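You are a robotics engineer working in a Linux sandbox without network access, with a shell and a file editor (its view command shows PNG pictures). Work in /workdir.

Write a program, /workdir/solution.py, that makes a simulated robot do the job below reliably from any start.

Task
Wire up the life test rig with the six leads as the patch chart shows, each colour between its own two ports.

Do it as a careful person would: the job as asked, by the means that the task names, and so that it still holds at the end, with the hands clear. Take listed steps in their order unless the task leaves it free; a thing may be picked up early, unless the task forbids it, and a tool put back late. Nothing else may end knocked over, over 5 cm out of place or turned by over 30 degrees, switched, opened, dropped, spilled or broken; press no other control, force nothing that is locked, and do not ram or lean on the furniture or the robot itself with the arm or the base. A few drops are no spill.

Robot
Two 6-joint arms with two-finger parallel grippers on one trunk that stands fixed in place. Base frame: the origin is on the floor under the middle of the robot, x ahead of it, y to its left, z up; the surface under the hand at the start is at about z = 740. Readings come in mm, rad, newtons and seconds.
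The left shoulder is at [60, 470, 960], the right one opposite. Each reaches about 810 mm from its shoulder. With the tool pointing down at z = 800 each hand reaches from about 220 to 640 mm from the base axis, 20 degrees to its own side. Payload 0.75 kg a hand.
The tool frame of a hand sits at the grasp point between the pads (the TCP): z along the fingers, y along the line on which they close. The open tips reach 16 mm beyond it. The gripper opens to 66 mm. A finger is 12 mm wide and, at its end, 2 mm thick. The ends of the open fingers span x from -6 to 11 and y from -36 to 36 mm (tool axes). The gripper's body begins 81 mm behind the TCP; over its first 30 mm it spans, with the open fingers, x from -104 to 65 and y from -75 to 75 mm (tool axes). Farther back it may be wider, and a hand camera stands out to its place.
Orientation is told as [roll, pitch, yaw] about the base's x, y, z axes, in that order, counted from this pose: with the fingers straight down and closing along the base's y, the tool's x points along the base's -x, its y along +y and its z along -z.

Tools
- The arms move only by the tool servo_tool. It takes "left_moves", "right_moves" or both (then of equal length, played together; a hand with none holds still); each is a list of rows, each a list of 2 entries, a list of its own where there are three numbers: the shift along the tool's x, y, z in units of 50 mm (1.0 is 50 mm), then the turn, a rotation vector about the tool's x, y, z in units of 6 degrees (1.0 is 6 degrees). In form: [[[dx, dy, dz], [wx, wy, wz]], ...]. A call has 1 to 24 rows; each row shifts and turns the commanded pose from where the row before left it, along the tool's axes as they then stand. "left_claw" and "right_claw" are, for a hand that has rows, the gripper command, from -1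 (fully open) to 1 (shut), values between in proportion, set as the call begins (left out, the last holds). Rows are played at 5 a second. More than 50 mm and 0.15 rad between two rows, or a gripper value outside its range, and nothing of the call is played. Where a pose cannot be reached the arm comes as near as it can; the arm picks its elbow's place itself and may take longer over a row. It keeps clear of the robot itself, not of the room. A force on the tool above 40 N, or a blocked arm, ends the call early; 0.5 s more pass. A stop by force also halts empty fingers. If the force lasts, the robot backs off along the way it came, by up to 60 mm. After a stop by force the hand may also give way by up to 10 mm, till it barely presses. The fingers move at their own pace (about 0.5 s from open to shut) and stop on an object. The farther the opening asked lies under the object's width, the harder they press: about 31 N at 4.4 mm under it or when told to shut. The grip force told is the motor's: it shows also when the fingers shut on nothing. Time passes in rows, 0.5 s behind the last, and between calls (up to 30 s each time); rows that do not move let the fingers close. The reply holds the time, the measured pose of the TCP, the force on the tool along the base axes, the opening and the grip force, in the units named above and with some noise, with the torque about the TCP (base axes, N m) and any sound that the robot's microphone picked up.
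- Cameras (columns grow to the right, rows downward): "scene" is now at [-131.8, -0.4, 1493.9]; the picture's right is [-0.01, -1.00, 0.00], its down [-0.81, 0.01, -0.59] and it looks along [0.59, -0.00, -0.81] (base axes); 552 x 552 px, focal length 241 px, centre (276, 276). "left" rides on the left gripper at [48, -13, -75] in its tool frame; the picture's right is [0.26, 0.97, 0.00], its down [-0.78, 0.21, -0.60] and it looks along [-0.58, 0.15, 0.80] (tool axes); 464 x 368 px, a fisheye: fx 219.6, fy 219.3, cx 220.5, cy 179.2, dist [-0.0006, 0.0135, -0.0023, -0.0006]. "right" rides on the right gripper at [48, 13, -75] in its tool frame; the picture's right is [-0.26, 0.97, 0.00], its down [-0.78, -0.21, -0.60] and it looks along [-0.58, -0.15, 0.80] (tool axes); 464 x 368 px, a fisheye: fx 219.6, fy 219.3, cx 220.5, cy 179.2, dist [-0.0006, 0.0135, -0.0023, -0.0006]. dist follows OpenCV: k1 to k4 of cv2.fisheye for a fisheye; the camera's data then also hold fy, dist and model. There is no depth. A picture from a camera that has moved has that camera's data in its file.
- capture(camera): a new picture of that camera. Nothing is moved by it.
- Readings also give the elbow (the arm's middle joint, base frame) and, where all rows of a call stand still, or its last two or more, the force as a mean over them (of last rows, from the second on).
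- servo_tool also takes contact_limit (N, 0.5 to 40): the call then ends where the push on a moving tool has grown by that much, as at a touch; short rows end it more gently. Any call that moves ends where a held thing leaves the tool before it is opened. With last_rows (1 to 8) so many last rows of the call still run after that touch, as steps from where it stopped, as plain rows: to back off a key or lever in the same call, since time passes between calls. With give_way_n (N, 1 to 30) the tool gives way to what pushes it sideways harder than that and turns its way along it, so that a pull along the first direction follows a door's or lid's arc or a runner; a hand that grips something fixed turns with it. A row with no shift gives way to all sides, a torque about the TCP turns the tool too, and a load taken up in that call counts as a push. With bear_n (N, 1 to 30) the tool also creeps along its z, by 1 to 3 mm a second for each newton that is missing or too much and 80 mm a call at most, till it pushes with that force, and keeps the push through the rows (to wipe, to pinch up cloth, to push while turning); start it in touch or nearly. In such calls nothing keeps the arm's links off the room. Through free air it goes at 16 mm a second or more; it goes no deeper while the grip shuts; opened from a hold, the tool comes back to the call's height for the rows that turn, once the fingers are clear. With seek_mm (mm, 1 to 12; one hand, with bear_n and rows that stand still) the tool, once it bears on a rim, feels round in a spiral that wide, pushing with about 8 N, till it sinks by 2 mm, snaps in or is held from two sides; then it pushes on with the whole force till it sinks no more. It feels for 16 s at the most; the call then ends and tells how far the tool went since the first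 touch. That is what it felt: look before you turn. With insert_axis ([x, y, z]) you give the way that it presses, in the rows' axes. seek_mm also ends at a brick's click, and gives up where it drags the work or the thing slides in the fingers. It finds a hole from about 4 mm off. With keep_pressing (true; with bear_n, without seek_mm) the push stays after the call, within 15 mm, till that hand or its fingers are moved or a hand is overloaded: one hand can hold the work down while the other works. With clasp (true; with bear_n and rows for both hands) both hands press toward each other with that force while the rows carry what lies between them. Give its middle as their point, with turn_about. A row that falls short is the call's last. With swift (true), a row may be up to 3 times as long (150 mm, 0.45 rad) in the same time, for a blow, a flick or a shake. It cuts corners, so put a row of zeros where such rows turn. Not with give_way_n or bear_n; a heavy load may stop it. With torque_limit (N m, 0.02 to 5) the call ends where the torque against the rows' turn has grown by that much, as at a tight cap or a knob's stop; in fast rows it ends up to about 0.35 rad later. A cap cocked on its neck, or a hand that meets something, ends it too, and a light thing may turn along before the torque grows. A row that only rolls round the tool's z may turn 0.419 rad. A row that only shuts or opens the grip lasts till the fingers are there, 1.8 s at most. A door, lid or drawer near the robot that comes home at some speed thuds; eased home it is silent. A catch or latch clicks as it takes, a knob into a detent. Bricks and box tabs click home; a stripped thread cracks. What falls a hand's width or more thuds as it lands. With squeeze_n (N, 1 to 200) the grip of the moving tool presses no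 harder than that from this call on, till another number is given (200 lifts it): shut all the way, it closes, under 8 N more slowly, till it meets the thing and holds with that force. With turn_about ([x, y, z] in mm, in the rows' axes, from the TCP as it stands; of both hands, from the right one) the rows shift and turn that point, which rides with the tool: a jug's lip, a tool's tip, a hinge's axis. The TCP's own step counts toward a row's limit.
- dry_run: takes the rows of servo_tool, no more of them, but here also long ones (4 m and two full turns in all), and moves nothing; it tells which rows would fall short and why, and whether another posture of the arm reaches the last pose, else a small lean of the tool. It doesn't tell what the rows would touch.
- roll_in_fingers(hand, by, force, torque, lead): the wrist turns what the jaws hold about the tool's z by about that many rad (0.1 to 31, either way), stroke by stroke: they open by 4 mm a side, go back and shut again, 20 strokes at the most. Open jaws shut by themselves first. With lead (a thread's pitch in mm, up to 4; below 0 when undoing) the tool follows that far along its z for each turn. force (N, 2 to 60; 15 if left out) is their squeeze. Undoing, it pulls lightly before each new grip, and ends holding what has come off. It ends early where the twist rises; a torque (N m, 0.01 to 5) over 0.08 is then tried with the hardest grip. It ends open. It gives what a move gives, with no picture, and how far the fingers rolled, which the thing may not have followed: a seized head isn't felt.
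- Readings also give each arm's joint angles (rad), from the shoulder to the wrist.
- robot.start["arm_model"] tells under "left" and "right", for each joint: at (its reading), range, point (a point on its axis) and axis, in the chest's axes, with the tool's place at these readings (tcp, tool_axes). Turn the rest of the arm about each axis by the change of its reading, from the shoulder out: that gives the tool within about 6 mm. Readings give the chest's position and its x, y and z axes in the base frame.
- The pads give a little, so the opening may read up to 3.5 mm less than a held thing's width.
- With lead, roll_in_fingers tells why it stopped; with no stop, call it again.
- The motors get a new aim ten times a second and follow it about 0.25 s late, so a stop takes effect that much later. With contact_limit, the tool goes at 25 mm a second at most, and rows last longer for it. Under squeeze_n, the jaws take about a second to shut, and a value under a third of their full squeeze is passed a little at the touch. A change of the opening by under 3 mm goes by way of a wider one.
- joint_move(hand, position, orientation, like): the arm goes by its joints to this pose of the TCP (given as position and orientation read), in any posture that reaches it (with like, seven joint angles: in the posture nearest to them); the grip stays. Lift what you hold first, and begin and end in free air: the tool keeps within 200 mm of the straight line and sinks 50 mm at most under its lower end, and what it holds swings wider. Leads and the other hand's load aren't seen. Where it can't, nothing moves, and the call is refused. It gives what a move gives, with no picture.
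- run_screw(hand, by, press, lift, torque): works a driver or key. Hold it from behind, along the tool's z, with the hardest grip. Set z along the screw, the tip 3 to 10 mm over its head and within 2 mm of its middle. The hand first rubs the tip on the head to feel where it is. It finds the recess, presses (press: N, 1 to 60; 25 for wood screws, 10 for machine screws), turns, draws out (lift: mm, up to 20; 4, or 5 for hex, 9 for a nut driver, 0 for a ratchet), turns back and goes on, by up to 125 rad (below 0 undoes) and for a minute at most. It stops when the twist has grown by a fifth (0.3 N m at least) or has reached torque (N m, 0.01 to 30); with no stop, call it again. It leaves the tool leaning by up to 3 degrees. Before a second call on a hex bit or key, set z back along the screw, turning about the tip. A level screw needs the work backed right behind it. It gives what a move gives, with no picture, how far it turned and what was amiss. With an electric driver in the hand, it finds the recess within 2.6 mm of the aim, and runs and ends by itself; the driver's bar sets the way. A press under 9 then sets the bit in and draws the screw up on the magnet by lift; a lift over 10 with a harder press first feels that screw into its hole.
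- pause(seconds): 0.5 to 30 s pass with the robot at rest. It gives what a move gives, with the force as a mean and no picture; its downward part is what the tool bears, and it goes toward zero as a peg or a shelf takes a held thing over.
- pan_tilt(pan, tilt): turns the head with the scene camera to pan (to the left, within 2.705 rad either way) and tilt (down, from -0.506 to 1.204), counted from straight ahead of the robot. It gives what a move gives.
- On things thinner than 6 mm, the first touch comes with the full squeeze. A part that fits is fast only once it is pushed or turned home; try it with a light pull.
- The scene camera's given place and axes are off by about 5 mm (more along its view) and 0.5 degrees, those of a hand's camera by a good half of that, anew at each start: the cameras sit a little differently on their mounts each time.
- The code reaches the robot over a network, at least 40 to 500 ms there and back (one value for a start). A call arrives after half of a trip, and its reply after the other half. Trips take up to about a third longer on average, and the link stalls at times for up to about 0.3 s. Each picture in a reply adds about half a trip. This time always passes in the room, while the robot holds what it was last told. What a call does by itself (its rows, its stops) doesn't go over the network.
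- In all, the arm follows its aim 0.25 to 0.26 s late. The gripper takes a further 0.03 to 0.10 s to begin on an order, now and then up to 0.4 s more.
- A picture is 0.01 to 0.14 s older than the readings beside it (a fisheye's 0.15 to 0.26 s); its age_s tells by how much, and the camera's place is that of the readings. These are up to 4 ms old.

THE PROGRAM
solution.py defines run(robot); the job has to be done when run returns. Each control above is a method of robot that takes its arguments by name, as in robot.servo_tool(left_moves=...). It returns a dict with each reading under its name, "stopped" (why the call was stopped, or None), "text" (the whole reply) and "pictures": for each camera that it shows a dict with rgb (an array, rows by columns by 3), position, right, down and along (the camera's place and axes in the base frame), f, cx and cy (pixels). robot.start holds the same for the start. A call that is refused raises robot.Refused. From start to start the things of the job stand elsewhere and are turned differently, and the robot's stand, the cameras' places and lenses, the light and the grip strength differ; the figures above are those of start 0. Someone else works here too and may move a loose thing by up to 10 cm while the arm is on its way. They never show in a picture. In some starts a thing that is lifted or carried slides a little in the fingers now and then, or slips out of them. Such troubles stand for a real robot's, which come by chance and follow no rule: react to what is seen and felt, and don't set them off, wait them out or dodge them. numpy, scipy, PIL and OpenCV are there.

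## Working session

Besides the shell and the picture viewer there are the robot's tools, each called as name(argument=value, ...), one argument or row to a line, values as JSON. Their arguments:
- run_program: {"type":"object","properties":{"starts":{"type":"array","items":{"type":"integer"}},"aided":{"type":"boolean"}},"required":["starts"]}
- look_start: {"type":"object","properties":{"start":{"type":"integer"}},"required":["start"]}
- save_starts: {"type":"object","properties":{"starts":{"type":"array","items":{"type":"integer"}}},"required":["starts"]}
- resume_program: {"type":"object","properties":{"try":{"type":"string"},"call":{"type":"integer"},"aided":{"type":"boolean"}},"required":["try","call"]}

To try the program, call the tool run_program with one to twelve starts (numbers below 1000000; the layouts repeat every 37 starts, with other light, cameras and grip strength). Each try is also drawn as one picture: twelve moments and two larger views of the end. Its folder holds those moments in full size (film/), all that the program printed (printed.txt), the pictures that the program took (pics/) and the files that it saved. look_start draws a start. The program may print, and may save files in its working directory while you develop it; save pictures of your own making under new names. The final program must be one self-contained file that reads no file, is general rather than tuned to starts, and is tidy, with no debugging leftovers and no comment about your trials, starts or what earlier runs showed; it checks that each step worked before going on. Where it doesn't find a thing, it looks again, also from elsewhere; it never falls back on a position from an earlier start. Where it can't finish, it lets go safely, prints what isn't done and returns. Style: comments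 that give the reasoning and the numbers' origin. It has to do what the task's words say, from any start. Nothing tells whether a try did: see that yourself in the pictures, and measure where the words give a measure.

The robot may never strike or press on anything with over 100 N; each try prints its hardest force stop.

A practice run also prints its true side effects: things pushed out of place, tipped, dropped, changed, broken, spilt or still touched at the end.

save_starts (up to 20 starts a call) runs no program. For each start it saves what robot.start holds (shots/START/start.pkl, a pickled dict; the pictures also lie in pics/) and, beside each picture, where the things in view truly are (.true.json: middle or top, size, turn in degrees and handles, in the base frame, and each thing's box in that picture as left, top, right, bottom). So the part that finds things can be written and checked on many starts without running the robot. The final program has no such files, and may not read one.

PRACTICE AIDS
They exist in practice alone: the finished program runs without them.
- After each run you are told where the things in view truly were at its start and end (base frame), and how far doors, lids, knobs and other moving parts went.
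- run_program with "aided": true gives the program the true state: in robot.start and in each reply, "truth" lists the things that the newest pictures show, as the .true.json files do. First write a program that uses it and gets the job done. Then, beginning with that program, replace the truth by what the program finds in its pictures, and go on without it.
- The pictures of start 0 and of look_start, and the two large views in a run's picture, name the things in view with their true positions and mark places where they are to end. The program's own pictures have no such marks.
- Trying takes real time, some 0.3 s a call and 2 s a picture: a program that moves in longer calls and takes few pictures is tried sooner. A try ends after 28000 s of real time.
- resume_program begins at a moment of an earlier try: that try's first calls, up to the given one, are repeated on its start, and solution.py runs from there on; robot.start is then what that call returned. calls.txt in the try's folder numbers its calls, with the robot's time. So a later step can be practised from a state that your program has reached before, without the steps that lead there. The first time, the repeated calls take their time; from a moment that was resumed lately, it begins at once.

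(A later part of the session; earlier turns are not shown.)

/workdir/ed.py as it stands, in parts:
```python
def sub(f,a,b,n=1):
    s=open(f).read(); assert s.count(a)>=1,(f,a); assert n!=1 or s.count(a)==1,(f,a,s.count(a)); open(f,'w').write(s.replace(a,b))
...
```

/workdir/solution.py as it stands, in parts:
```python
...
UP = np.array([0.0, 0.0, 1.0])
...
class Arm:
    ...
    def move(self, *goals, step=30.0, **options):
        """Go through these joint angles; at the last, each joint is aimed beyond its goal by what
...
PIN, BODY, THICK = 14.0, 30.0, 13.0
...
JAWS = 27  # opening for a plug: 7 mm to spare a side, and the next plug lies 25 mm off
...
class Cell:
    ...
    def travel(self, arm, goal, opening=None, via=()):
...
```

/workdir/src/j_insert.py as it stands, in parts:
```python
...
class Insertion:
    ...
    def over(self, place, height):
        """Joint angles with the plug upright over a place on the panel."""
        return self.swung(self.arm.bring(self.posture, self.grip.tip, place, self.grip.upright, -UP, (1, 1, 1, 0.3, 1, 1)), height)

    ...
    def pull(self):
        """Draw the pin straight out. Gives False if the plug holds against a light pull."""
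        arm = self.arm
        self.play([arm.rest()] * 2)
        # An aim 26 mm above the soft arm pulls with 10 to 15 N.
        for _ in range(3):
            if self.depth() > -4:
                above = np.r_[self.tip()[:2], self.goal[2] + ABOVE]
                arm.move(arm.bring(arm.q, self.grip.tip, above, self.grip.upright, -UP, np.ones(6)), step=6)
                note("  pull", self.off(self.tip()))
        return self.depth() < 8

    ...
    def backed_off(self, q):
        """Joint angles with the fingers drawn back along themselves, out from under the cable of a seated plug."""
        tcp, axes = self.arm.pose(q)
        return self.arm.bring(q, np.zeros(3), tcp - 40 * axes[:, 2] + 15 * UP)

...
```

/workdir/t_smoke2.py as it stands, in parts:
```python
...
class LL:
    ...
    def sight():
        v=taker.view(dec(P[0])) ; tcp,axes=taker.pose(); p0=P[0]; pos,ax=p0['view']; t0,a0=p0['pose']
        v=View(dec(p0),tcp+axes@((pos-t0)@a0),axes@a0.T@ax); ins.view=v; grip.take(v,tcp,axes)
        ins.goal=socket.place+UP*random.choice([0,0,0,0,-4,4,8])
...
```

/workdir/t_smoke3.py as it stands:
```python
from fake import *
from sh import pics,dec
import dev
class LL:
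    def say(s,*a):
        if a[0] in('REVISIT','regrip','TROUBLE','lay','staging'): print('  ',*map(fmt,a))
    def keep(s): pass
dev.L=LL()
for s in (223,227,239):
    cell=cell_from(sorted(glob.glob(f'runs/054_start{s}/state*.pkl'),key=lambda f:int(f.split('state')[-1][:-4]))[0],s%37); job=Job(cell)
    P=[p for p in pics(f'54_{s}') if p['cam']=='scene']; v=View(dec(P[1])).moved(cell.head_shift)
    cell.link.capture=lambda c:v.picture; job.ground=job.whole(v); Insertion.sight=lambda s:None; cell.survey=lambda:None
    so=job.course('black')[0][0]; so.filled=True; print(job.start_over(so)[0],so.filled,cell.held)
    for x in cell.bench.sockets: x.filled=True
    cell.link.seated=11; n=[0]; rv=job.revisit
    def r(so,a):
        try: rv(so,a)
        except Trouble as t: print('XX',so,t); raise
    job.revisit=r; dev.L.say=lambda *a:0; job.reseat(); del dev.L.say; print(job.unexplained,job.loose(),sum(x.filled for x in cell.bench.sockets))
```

```bash
cd /workdir; sed -n 420,545p runs/058_start42/log.txt | cut -c1-200; grep -v '^[A-Za-z0-9+/=" ]\{100,\}' src/l_run.py | cut -c1-200 | head -100
```

```text
FEEL -4.39
sight goal (-0.16 0.58 0.46) tip (28.1 0.21 21.3) 0.15 6.20 off (-4.2 -12.8 -0.39)
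cable 0.03
  miss (-5.3 -11.5) -0.00
    #272 [491.9] l n=7 (536 -23.7 841) F (5.0 -10.0 -2.00) op 11.90  
  miss (-1.09 0.44) 6.74
    #273 [494.1] l n=6 (537 -25.3 845) F (5.0 -6.0 -1.00) op 11.90  
  miss (0.45 -0.39) 10.31
    #274 [496.0] l n=5 (536 -22.8 833) F (-1.00 -1.00 8.0) op 11.90  
  entry (0.10 -0.74 -1.03) -7.48
    #275 [497.3] l n=2 (535 -22.3 828) F (-3.0 5.0 8.0) op 11.90  
HALF 6.51
    #276 [498.5] l n=2 (535 -22.3 828) F (3.0 -3.0 -1.00) op 11.90  
    #277 [499.8] l n=1 (535 -22.3 828) F (2.00 -2.00 -0.00) op 21.70  
    #278 [501.6] l n=5 (502 -11.7 863) F (9.0 -14.0 -6.0) op 21.80  
    #279 [503.7] l n=6 (501 -13.3 1032) F (1.00 -1.00 -6.0) op 21.80  
    #280 [508.5] l n=20 (292 498 1027) F (7.0 0.00 1.00) op 21.80  
    #281 pic 58 scene 
    #282 [513.4] l n=16 (419 55 941) F (-11.0 13.0 -4.0) op 65.90  
    #283 [514.4] l n=1 (420 54 941) F (-9.0 12.0 -3.0) op 65.90  
    #284 pic 59 left survey
survey 20
    #285 [517.6] l n=7 (548 139 958) F (-18.0 12.0 -4.0) op 65.90  
    #286 [518.6] l n=1 (549 139 958) F (-7.0 4.0 -0.00) op 65.90  
    #287 pic 60 left survey
survey 12
    #288 [523.4] l n=16 (446 56 912) F (2.00 -4.0 3.0) op 65.90  
    #289 [524.5] l n=1 (446 56 911) F (2.00 -3.0 3.0) op 65.90  
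    #290 pic 61 left survey
survey 19
    #291 [530.9] l n=24 (408 151 927) F (9.0 -6.0 -2.00) op 65.90  
    #292 [532.6] l n=4 (404 160 901) F (2.00 0.00 4.0) op 65.90  
    #293 [533.6] l n=1 (404 160 900) F (2.00 0.00 4.0) op 65.90  
    #294 pic 62 left survey
survey 22
    #295 [539.0] l n=18 (291 500 1019) F (1.00 -1.00 -6.0) op 65.90  
    #296 [543.2] r n=17 (367 24.3 943) F (-9.0 -20.0 -3.0) op 65.70  
    #297 [544.3] r n=1 (368 25.4 943) F (-9.0 -19.0 -2.00) op 65.70  
    #298 pic 63 right survey
survey 21
    #299 [548.3] r n=11 (526 -140 931) F (18.0 11.0 1.00) op 65.70  
    #300 [549.3] r n=1 (526 -140 931) F (16.0 12.0 -0.00) op 65.70  
    #301 pic 64 right survey
survey 21
    #302 [554.3] r n=15 (458 -41.2 910) F (-0.00 -0.00 3.0) op 65.70  
    #303 [555.4] r n=1 (457 -41.2 908) F (-5.0 -4.0 2.00) op 65.70  
    #304 pic 65 right survey
survey 19
    #305 [561.9] r n=24 (404 -66 916) F (5.0 4.0 4.0) op 65.70  
    #306 [563.0] r n=1 (402 -66 893) F (4.0 2.00 4.0) op 65.70  
    #307 [564.1] r n=1 (402 -66 893) F (3.0 1.00 5.0) op 65.70  
    #308 pic 66 right survey
survey 22
boxes [(420 51 -0.12) (560 116 0.11) (554 -74 0.01)] shift (5.5 6.2) [(0.01 -0.01 0.01 -0.01 0.02 0.02 1.71 1.07 0.02 -0.23 -0.09 -1.32 -0.00 0.00 0.00) (0.00 -0.01 0.00 0.04 -0.05 -0.01 -1.96 -1.46 0
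    #309 [570.6] r n=22 (276 -504 1019) F (1.00 0.00 -8.0) op 65.70  
    #310 pic 67 scene 
REVISIT black lead in counter COM reseat 0.89
    #311 [576.4] l n=22 (502 -15.6 862) F (2.00 -2.00 4.0) op 27.00  
    #312 [577.5] l n=1 (502 -15.6 862) F (1.00 -2.00 5.0) op 27.00  
    #313 pic 68 left black
    #314 [580.0] l n=5 (528 -20.3 822) F (-8.0 12.0 5.0) op 27.00  
regrip (-2.56 -0.29 -15.9)
    #315 [581.3] l n=1 (529 -20.0 822) F (-6.0 8.0 5.0) op 11.90  
    #316 [582.3] l n=1 (529 -20.0 822) F (-7.0 6.0 5.0) op 11.90  
    #317 pic 69 left regrip
    #318 [584.1] l n=2 (529 -20.0 822) F (-4.0 8.0 0.00) op 11.90  
    #319 [585.7] l n=4 (529 -20.2 822) F (-2.00 5.0 1.00) op 12.90  [3.10 0.00]
    #320 [587.0] l n=2 (529 -20.2 822) F (-6.0 11.0 2.00) op 11.80  [33.20 0.00]
  eased (-0.40 -0.01 -7.0)
    #321 [588.2] l n=2 (528 -20.5 817) F (3.0 -3.0 12.0) op 11.80  
  push 9 (-0.51 -0.05 -12.0) 
    #322 [589.5] l n=2 (528 -20.5 817) F (-4.0 4.0 20.0) op 11.70  
  push 12 (-0.18 -0.12 -12.1) 
    #323 [590.7] l n=2 (528 -20.6 817) F (-5.0 5.0 23.0) op 11.70  
  push 15 (-0.08 -0.27 -12.2) 
    #324 [592.1] l n=3 (528 -20.5 817) F (-1.00 -1.00 2.00) op 11.70  
    #325 [593.8] l n=4 (528 -20.5 817) F (-1.00 1.00 3.0) op 12.60  [3.80 0.00]
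    #326 [595.0] l n=2 (528 -20.5 817) F (-1.00 2.00 1.00) op 11.90  [33.20 0.10]
  eased (-0.30 -0.26 -11.7)
    #327 [596.3] l n=2 (528 -20.8 817) F (-14.0 16.0 19.0) op 11.90  
  push 9 (-0.03 -0.23 -12.1) 
    #328 [597.5] l n=2 (528 -20.8 817) F (-6.0 7.0 21.0) op 11.90  
  push 12 (-0.05 -0.37 -12.1) 
    #329 [598.8] l n=2 (528 -20.8 817) F (-4.0 1.00 23.0) op 11.90  
  push 15 (0.08 -0.29 -12.4) 
    #330 [600.3] l n=3 (528 -20.7 817) F (2.00 -2.00 1.00) op 11.90  
    #331 [601.5] l n=1 (528 -20.3 817) F (-3.0 5.0 1.00) op 21.80  
    #332 [603.6] l n=5 (494 -15.4 852) F (8.0 -13.0 -6.0) op 21.80  
    #333 [605.6] l n=6 (494 -18.1 1025) F (1.00 -1.00 -4.0) op 21.80  
REVISIT black lead in battery NEG reseat 0.82
    #334 [607.7] l n=6 (508 52 861) F (1.00 -2.00 3.0) op 26.90  
    #335 [608.8] l n=1 (508 52 860) F (-1.00 -0.00 4.0) op 26.90  
    #336 pic 70 left black
    #337 [611.5] l n=6 (540 58 820) F (-12.0 13.0 6.0) op 26.50  
regrip (-1.90 2.18 -17.6)
    #338 [613.3] l n=1 (540 56 820) F (-6.0 9.0 5.0) op 11.90  
    #339 [614.3] l n=1 (540 56 820) F (-8.0 8.0 4.0) op 11.90  
    #340 pic 71 left regrip
    #341 [616.1] l n=2 (540 56 820) F (4.0 -5.0 0.00) op 11.90  
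    #342 [617.7] l n=4 (540 56 820) F (2.00 -4.0 0.00) op 12.70  [3.60 0.10]
    #343 [619.0] l n=2 (540 56 820) F (-2.00 4.0 1.00) op 11.90  [33.00 0.00]
  eased (-0.01 -0.22 -7.1)
    #344 [620.2] l n=2 (540 56 819) F (-3.0 1.00 18.0) op 11.90  
  push 9 (0.26 -0.33 -7.7) 
    #345 [621.5] l n=2 (540 56 819) F (-6.0 5.0 20.0) op 11.90  
  push 12 (0.36 -0.41 -7.8) 
    #346 [622.7] l n=2 (540 56 819) F (-5.0 4.0 24.0) op 11.90  
  push 15 (0.32 -0.26 -7.8) 
    #347 [624.1] l n=3 (540 56 820) F (-4.0 8.0 2.00) op 11.90  
    #348 [625.8] l n=4 (540 56 820) F (-3.0 6.0 2.00) op 12.70  [4.00 0.00]
    #349 [627.0] l n=2 (540 56 820) F (-2.00 5.0 1.00) op 11.90  [32.80 0.00]
  eased (0.04 -0.22 -7.2)
    #350 [628.2] l n=2 (540 56 819) F (-7.0 6.0 17.0) op 11.90  
  push 9 (0.25 -0.27 -7.5) 
    #351 [629.5] l n=2 (540 56 819) F (-5.0 4.0 20.0) op 11.90  
  push 12 (0.32 -0.35 -7.7) 
    #352 [630.7] l n=2 (540 56 819) F (-6.0 7.0 25.0) op 11.90  
  push 15 (0.38 -0.36 -7.8) 
    #353 [632.2] l n=3 (540 56 819) F (5.0 -8.0 0.00) op 11.90  
    #354 [633.4] l n=1 (539 56 820) F (-3.0 6.0 1.00) op 21.80  
    #355 [635.3] l n=5 (506 47.9 857) F (9.0 -13.0 -5.0) op 22.10  
    #356 [637.3] l n=6 (506 43.4 1017) F (0.00 -1.00 -4.0) op 22.10  
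    #357 [642.4] l n=21 (290 495 1027) F (8.0 0.00 2.00) op 22.10  
    #358 pic 72 scene 
END 2 t 642.40 cpu 26.21
# ---------------------------------------------------------------------------
# The three boxes: depth, width and height, the ports' pitch and the x of their
# row, as measured in pictures of the hand cameras. The print on each panel is
# traced from such pictures too, and kept as a PNG of one bit.
# ---------------------------------------------------------------------------
BOXES = [
    ("sample", (96.3, 219.5, 45.1), 43.33, -10.93, ("EARTH", "FEED", "A", "B", "C"), """
        u3YGa8NGGX5h8pyPLZxexMXoSkYikUgkEolEIpFIJBKJRPo69C9qy8OEimxX5gAAAABJRU5ErkJggg=="""),
    ("battery", (94.7, 147.5, 60.1), 45.45, -10.89, ("EARTH", "POS", "NEG"), """
        9V8uLesMKjfAhAAAAABJRU5ErkJggg=="""),
    ("counter", (91.7, 178.0, 60.0), 42.21, -8.80, ("COM", "1", "2", "3"), """
        i8W6vP4GH9OSWOdAy+kAAAAASUVORK5CYII="""),
]


def run(robot):
    cell = Cell(Link(robot), [Box(*figures) for figures in BOXES])
    try:
        cell.prepare()
    except Trouble as trouble:
        print(f"not done: no lead is wired, since {trouble}")
        return
    Job(cell).work()
    for socket in cell.bench.sockets:
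        if not socket.filled:
            print(f"not done: {socket}")
    print(f"{cell.link.seated} of {len(cell.bench.sockets)} plugs have snapped in")
```

```bash
cd /workdir; grep -nE "^(PIN|BODY|THICK|JAWS|LEAN)|PIN, |BODY, " src/*.py | grep -v l_run | head -5; for s in 67 41 43 44 45 46 48 50 51; do echo == $s; awk '/REVISIT/{p=1} /^== |sight goal/{if(p&&!r)p=0} /reseat/{r=1} p' runs/058_start$s/log.txt | grep -E "REVISIT|^regrip|draw|HALF|push|STOP|force" | cut -c1-90 | head -14 | tr '\n' ';'; echo; done
```

```text
src/e_plug.py:5:PIN, BODY, THICK = 14.0, 30.0, 13.0
src/e_plug.py:19:        return self.shifted(BODY / 2 + PIN, 0).place
src/g_hand.py:8:LEAN = np.pi / 2 - TILT  # between such a plug and the fingers
src/g_hand.py:9:JAWS = 27  # opening for a plug: 7 mm to spare a side, and the next plug lies 25 mm off
== 67
REVISIT green lead in battery EARTH unplug 0.00;regrip (-2.50 2.55 -16.4);  draw 9 (-0.12 1.87 -12.5);  draw 12 (5.0 -4.6 4.1);REVISIT green lead in sample EARTH reseat 0.93;regrip (-0.78 -7.1 -11.1);  push 9 (-0.49 1.10 -13.1) ;  push 11 (-0.48 0.82 -13.3) ;
== 41
REVISIT white lead in counter 1 unplug 0.00;regrip (-0.67 -3.9 -20.2);  draw 9 (-0.64 -0.09 -12.3);  draw 12 (3.4 1.05 6.6);REVISIT white lead in sample C reseat 0.97;regrip (-2.19 3.6 -11.2);  push 9 (-0.96 0.49 -11.0) ;  push 12 (-1.07 0.77 -12.7) ;  push 14 (-1.06 0.81 -12.7) ;
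== 43
REVISIT black lead in battery NEG unplug 0.00;regrip (1.36 -0.40 -12.3);  draw 9 (0.39 0.31 -12.4);  draw 12 (2.13 -0.34 -4.1);  draw 15 (12.6 -12.5 31.6);REVISIT black lead in battery NEG reseat 0.85;regrip (9.5 0.14 -7.6);  push 9 (1.92 0.16 -7.8) ;  push 12 (2.45 0.22 -8.0) ;  push 15 (2.69 0.19 -8.1) ;  push 9 (4.6 -0.08 -8.7) ;  push 12 (5.2 0.03 -8.9) ;  push 15 (5.2 0.07 -9.1) ;REVISIT black lead in counter COM reseat 0.81;
== 44
REVISIT white lead in counter 1 unplug 0.00;regrip (-1.24 -1.96 -16.5);  draw 9 (0.10 -0.35 -11.3);  draw 12 (5.4 2.45 6.5);REVISIT white lead in sample C reseat 0.87;regrip (0.71 -1.84 -15.3);  push 9 (-0.11 -0.80 -10.6) ;  push 12 (0.01 -0.63 -12.5) ;  push 14 (0.01 -0.34 -12.6) ;
== 45
REVISIT red lead in battery POS unplug 0.00;regrip (-1.72 1.02 -14.4);  draw 9 (0.27 -0.30 -12.1);  draw 12 (8.0 -7.3 9.7);REVISIT red lead in sample FEED reseat 0.91;regrip (4.8 3.2 -15.5);  push 9 (0.61 -0.20 -12.9) ;  push 11 (1.19 -0.41 -13.1) ;
== 46
REVISIT black lead in battery NEG unplug 0.00;regrip (-1.95 2.44 -18.6);  draw 9 (0.29 -1.79 -12.5);  draw 12 (1.83 -2.35 -5.4);  draw 15 (9.7 -12.0 22.6);REVISIT black lead in counter COM reseat 0.86;regrip (2.78 -0.16 -12.2);  push 9 (0.29 -0.95 -7.3) ;  push 12 (0.41 -1.14 -7.4) ;  push 15 (0.52 -1.05 -7.4) ;  push 9 (0.78 -1.33 -7.6) ;  push 12 (0.84 -1.21 -7.5) ;  push 15 (0.85 -1.28 -7.5) ;REVISIT black lead in battery NEG reseat 0.85;
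== 48
REVISIT red lead in battery POS unplug 0.00;regrip (-0.38 1.18 -16.0);  draw 9 (0.33 -0.68 -12.0);  draw 12 (6.1 -7.0 7.2);REVISIT red lead in sample FEED reseat 0.93;regrip (5.3 -2.20 -13.1);  push 9 (0.21 -1.70 -11.4) ;  push 11 (0.55 -1.71 -11.8) ;
== 50
REVISIT white lead in counter 1 unplug 0.00;regrip (-3.5 -4.4 -21.1);  draw 9 (0.12 -0.45 -12.7);  draw 12 (0.67 0.11 -6.2);  draw 15 (8.5 2.39 18.1);REVISIT white lead in sample C reseat 0.97;regrip (0.11 -0.47 -15.2);  push 9 (0.23 -0.86 -11.2) ;  push 12 (0.42 -0.66 -14.0) ;  push 14 (0.69 -0.51 -14.1) ;
== 51
REVISIT white lead in counter 1 unplug 0.00;regrip (-2.99 -2.30 -19.3);  draw 9 (-0.30 -0.25 -11.6);    #104 [149.6] r n=17 (552 -71 819) F (-3.0 -6.0 -3.0) op 11.50 STOP stopped in row 15 (;  draw 12 (-0.38 -0.44 -10.4);    #105 [151.7] r n=18 (552 -71 821) F (-5.0 -9.0 0.00) op 11.50 STOP stopped in row 8 (r;  draw 15 (0.02 -0.22 -8.5);    #106 [154.9] r n=18 (552 -70 826) F (-2.00 -2.00 0.00) op 11.50 STOP stopped in row 14;  draw 18 (0.52 0.19 -3.6);  draw 18 (10.6 12.1 50);REVISIT white lead in sample C reseat 0.97;regrip (2.47 4.5 -8.9);  push 9 (-0.26 0.29 -7.9) ;  push 12 (-0.52 0.09 -11.7) ;
```

```bash
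cd /workdir; sed -n 231,345p src/k_job.py
```

```text
        floor = self.floor()
        under = 50 * np.clip(1 - self.room(floor) / 15, 0, 4) + 150 * self.ground.clutter(floor, 12, colour)
        for points in [bend + t * (places[:, None] - bend) for t in (0.3, 0.6)] + [bend + t * (ends - bend) for t in np.arange(0, 1, 0.2)]:
            # A cable may lie nearer to the bench's edge than a plug.
            cost += self.on_floor(under, points + np.clip(floor[-1, 0, 0] - points[..., :1], 0, 25) * [1, 0, 0])
        return cost.min(1), ends[np.arange(len(ends)), cost.argmin(1)]

    def plan(self, plugs, ground, taker):
        """Choose a plug and a grasp. Gives them with the plug as it is to be laid first (None to go straight on),
        and whether the taker is then to fetch its twin instead."""
        options = []
        for plug in plugs:
            beside = plug.place + corners((-12, -4, 4), (-13, -9, 0, 9, 13), (0,)) @ rot_z(plug.angle).T
            cost = 3 * (1 - self.credit(plug)) + 5 * ground.clutter(beside, 2, plug.colour).mean() + 0.8 * self.shunning(plug.place)
            if Grasp(taker).possible(self.bench, [plug.place], [plug.angle], SPARE / 2, 4)[0]:
                options.append((cost + self.failures(plug, Grasp(taker)), plug, None))
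            # If it cannot be laid for the taker, the other arm may lay it better for itself first.
            options += [(cost + (1.5 if arm is taker else 6), plug, arm) for arm in self.arms]
        least, best = np.inf, None
        for _, plug, arm in sorted(options, key=lambda option: option[0]):
            # Beyond a cost of 1000 the cable would not come to lie on free ground.
            if least < 1000 or best and self.tried and arm not in (None, taker):
                break
            # A box may take up the ground that both arms reach; a hanging plug gets farther.
            by_twin = arm not in (None, taker) and not self.sockets(plug.colour, True) and (not best or best[3])
            cost, grasp, laid = self.staging(plug, self.givers(plug), arm, by_twin and taker) if arm else (0, Grasp(taker), None)
            if cost < least:
                least, best = cost, (plug, grasp, laid, by_twin)
        return best

    # ---- taking, carrying and laying ----

    def touch_down(self, grasp, plug, depth, opening=None):
        """Aim the fingertips this deep into the bench, and stop pressing. Gives how far above it they stand."""
        arm = grasp.arm
        stopped = arm.move(grasp.joints(plug, 20), step=15, opening=opening) or arm.move(grasp.joints(plug, 6), step=9)
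        if not stopped and (arm.pose()[0] - grasp.pose(plug.place, plug.angle)[0])[2] < 10.5:
            arm.move(grasp.joints(plug, -depth), step=5)
        arm.play([arm.rest()])
        miss = arm.pose()[0] - grasp.pose(plug.place, plug.angle)[0]
        note("touch", miss @ rot_z(plug.angle))
        return miss[2]

    @staticmethod
    def neighbours(ground, plug):
        """How far from a plug's left and right side the next plug begins, and whether anything at all lies within the jaws."""
        across, gaps, crowded = np.arange(8, 28.0), [], False
        for side in (1, -1):
            beside = plug.place + corners((-14, -8, -2, 4), side * across, (0,)) @ rot_z(plug.angle).T
            taken = ground.clutter(beside, 0.8).reshape(4, -1)
            # What is 7 mm wide is no cable.
            wide = np.lib.stride_tricks.sliding_window_view(np.sort(taken, axis=0)[-2] > 0.5, 7).all(1)
            gaps.append(across[wide.argmax()] - THICK / 2 if wide.any() else np.inf)
            crowded |= taken[:, 2:7].max() > 0.5
        return np.array(gaps), crowded

    def reach_down(self, grasp, plug, earlier):
        """Set the fingertips down on either side of a plug, each in the middle of the room that it has there;
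        where a finger hides that room, the gaps seen `earlier` count. Gives the plug as last seen, the
        fingertips' height, and whether something else lies between them."""
        arm, doubted = grasp.arm, self.shunning(plug.place) > 1
        # The fingers come down to about 1.7 mm sideways, and a narrow gap may take several tries.
        dithers = [0, 1.5, -1.5, 0.5]
        for _ in range(6):
            # The camera looks along one finger, which hides a side of the plug unless the jaws open wider.
            roomy = self.bench.clearance(arm, *grasp.pose(plug.place, plug.angle, HOVER - 15), grasp.jaws + 16) > 5
            self.cell.travel(arm, grasp.joints(plug, HOVER), opening=grasp.jaws + 16 * int(roomy))
            tag("hover")
            ground = Ground(arm.look(), plug.place, (22, 22), self.bench.solids + [Fingers(arm)])
            seen = [match for match in ground.plugs(plug.colour, plug) if match.score > 0.52]
            note("hover", [(((p.place - plug.place) @ rot_z(plug.angle))[:2], wrap(p.angle - plug.angle), p.score) for p in seen])
            # Glare can hide a plug from so close; if it was found here twice, the fingers will tell.
            if not seen and not doubted:
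                raise Trouble("the plug is gone")
            before, plug = plug, min(seen or [plug], key=lambda other: norm(other.place - plug.place))
            if not grasp.possible(self.bench, [plug.place], [plug.angle], 0, -3)[0]:
                raise Trouble("the plug lies otherwise than it seemed")
            if norm(plug.place - before.place) > 12 or abs(wrap(plug.angle - before.angle)) > 0.25:
                earlier = np.inf
                continue
            gaps, crowded = self.neighbours(ground, plug)
            left, right = np.clip(np.where(np.isinf(gaps), earlier, gaps) / 2 - 0.7, 0.3, (JAWS - THICK) / 2)
            note("gaps", gaps, earlier, crowded)
            aim = plug.shifted(0, (left - right) / 2 + dithers.pop(0))
            # Pressed on the bench, the fingertips' height is certain. The farther the arm reaches, the softer it is.
            depth = 2 + norm((plug.place - arm.shoulder)[:2]) / 120
            height = self.touch_down(grasp, aim, depth, grasp.jaws if grasp.skew else THICK + left + right)
            # The bench's height is known to 3 mm; a cable is 4 mm thick, and another plug 13.
            if height < 8.5:
                return plug, height, crowded
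            arm.move(grasp.joints(aim, HOVER), step=15)
            if not dithers:
                break
        raise Trouble("the fingers do not get down beside the plug")

    def pick(self, grasp, plug, ground):
        """Take a plug that was seen on this ground. Gives the grip, or None if it will do for carrying only."""
        arm = grasp.arm
        self.shunned.append((plug.place, grasp))
        plug, height, crowded = self.reach_down(grasp, plug, self.neighbours(ground, plug)[0])
        arm.play([arm.aim], opening=0)
        # The pads give by 1 mm on a plug. On its edge it is 4 mm wider, and so it is with a cable beside
        # it; that is left lying if the fingers close higher up.
        wide = arm.reading("opening") >= 14
        if wide and crowded:
            arm.play([arm.aim], opening=grasp.jaws)
            arm.move(grasp.joints(plug, 14), step=15)
            arm.move(grasp.joints(plug, height + 5), step=5)
            arm.play([arm.aim], opening=0)
        width, grip = arm.reading("opening"), grasp.grip(plug, *arm.pose(), wide)
        if not 10 < width < 18.5:
            arm.play([arm.aim], opening=grasp.jaws)
            arm.move(grasp.joints(plug, HOVER), step=15)
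            raise Trouble(f"the fingers closed to {width} mm, not on a plug")
        if width >= 14 and crowded and self.sockets(plug.colour, True):
```

```bash
cd /workdir; grep -n "def regrip" -A8 src/j_insert.py; cat > e1.py <<'EOF'
from ed import *
sub(J,'''        arm = self.arm
        self.cell.travel(arm, self.backed_off(self.over(self.goal - PIN * UP, -PIN)), opening=JAWS)
        self.sight()
        arm.move(self.over(self.goal - PIN * UP, -PIN), step=10)
''','''        # The hand comes to rest some millimetres low, and has only 7 mm to spare over the panel with a seated plug.
        arm, height = self.arm, 2 - depth
        self.cell.travel(arm, self.backed_off(self.over(self.goal + height * UP, height)), opening=JAWS)
        self.sight()
        arm.move(self.over(self.goal + height * UP, height), step=10)
''')
EOF
grep -q "2 - depth" src/j_insert.py || python e1.py; python dups.py; python t_smoke.py 44 s 2>&1 | tail -3; python t_smoke2.py 2>&1 | tail -3; python t_smoke3.py 2>&1 | tail -3; python build.py final; wc solution.py; grep -cE "note\(|tag\(|DEV|HALF|FAKE" solution.py; tail -16 solution.py
```

```text
392:    def regrip(self, depth):
393-        """Close the fingers on the plug that stands in the socket, and take its pin to be in this deep. Gives False if there is none."""
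394-        arm = self.arm
395-        self.cell.travel(arm, self.backed_off(self.over(self.goal - PIN * UP, -PIN)), opening=JAWS)
396-        self.sight()
397-        arm.move(self.over(self.goal - PIN * UP, -PIN), step=10)
398-        note("regrip", self.off(self.tip()))
399-        arm.play([arm.aim], opening=0)
400-        tcp, axes = arm.pose()
{}
44 red land d274 | l bPOS b1 | l sFEED b1 cpu 1.4 sim 67
44 green | r t0 0.6 lay (311 181) 1.0 (262 -288) land d260 | l bEARTH b1 | l sEARTH b1 cpu 3.6 sim 146
swift rows 1156
the black lead in battery NEG does not go quite home
the black lead in battery NEG does not go quite home
Counter({'  miss': 447, '  push': 319, '  entry': 298, 'sight goal': 263, 'FEEL': 100, 'PECK': 75, '  eased': 51, 'CABLE': 49, '  lap': 48, '  draw': 31, '  pull': 27, 'standing': 23, 'the plug has pivoted in the fingers': 17, '  straighten': 13, 'cable': 13, 'the plug does not go in': 4, 'ok': 4})
   lay (454 458) 1.57
[310.61 168.78 746.5 ] False None
1 False 12
never used: set()
undefined: {'refusal', 'trouble'} longest line 147
solution.py 2350 lines
  2350  17054 136910 solution.py
0
        i8W6vP4GH9OSWOdAy+kAAAAASUVORK5CYII="""),
]


def run(robot):
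    cell = Cell(Link(robot), [Box(*figures) for figures in BOXES])
    try:
        cell.prepare()
    except Trouble as trouble:
        print(f"not done: no lead is wired, since {trouble}")
        return
    Job(cell).work()
    for socket in cell.bench.sockets:
        if not socket.filled:
            print(f"not done: {socket}")
    print(f"{cell.link.seated} of {len(cell.bench.sockets)} plugs have snapped in")
```

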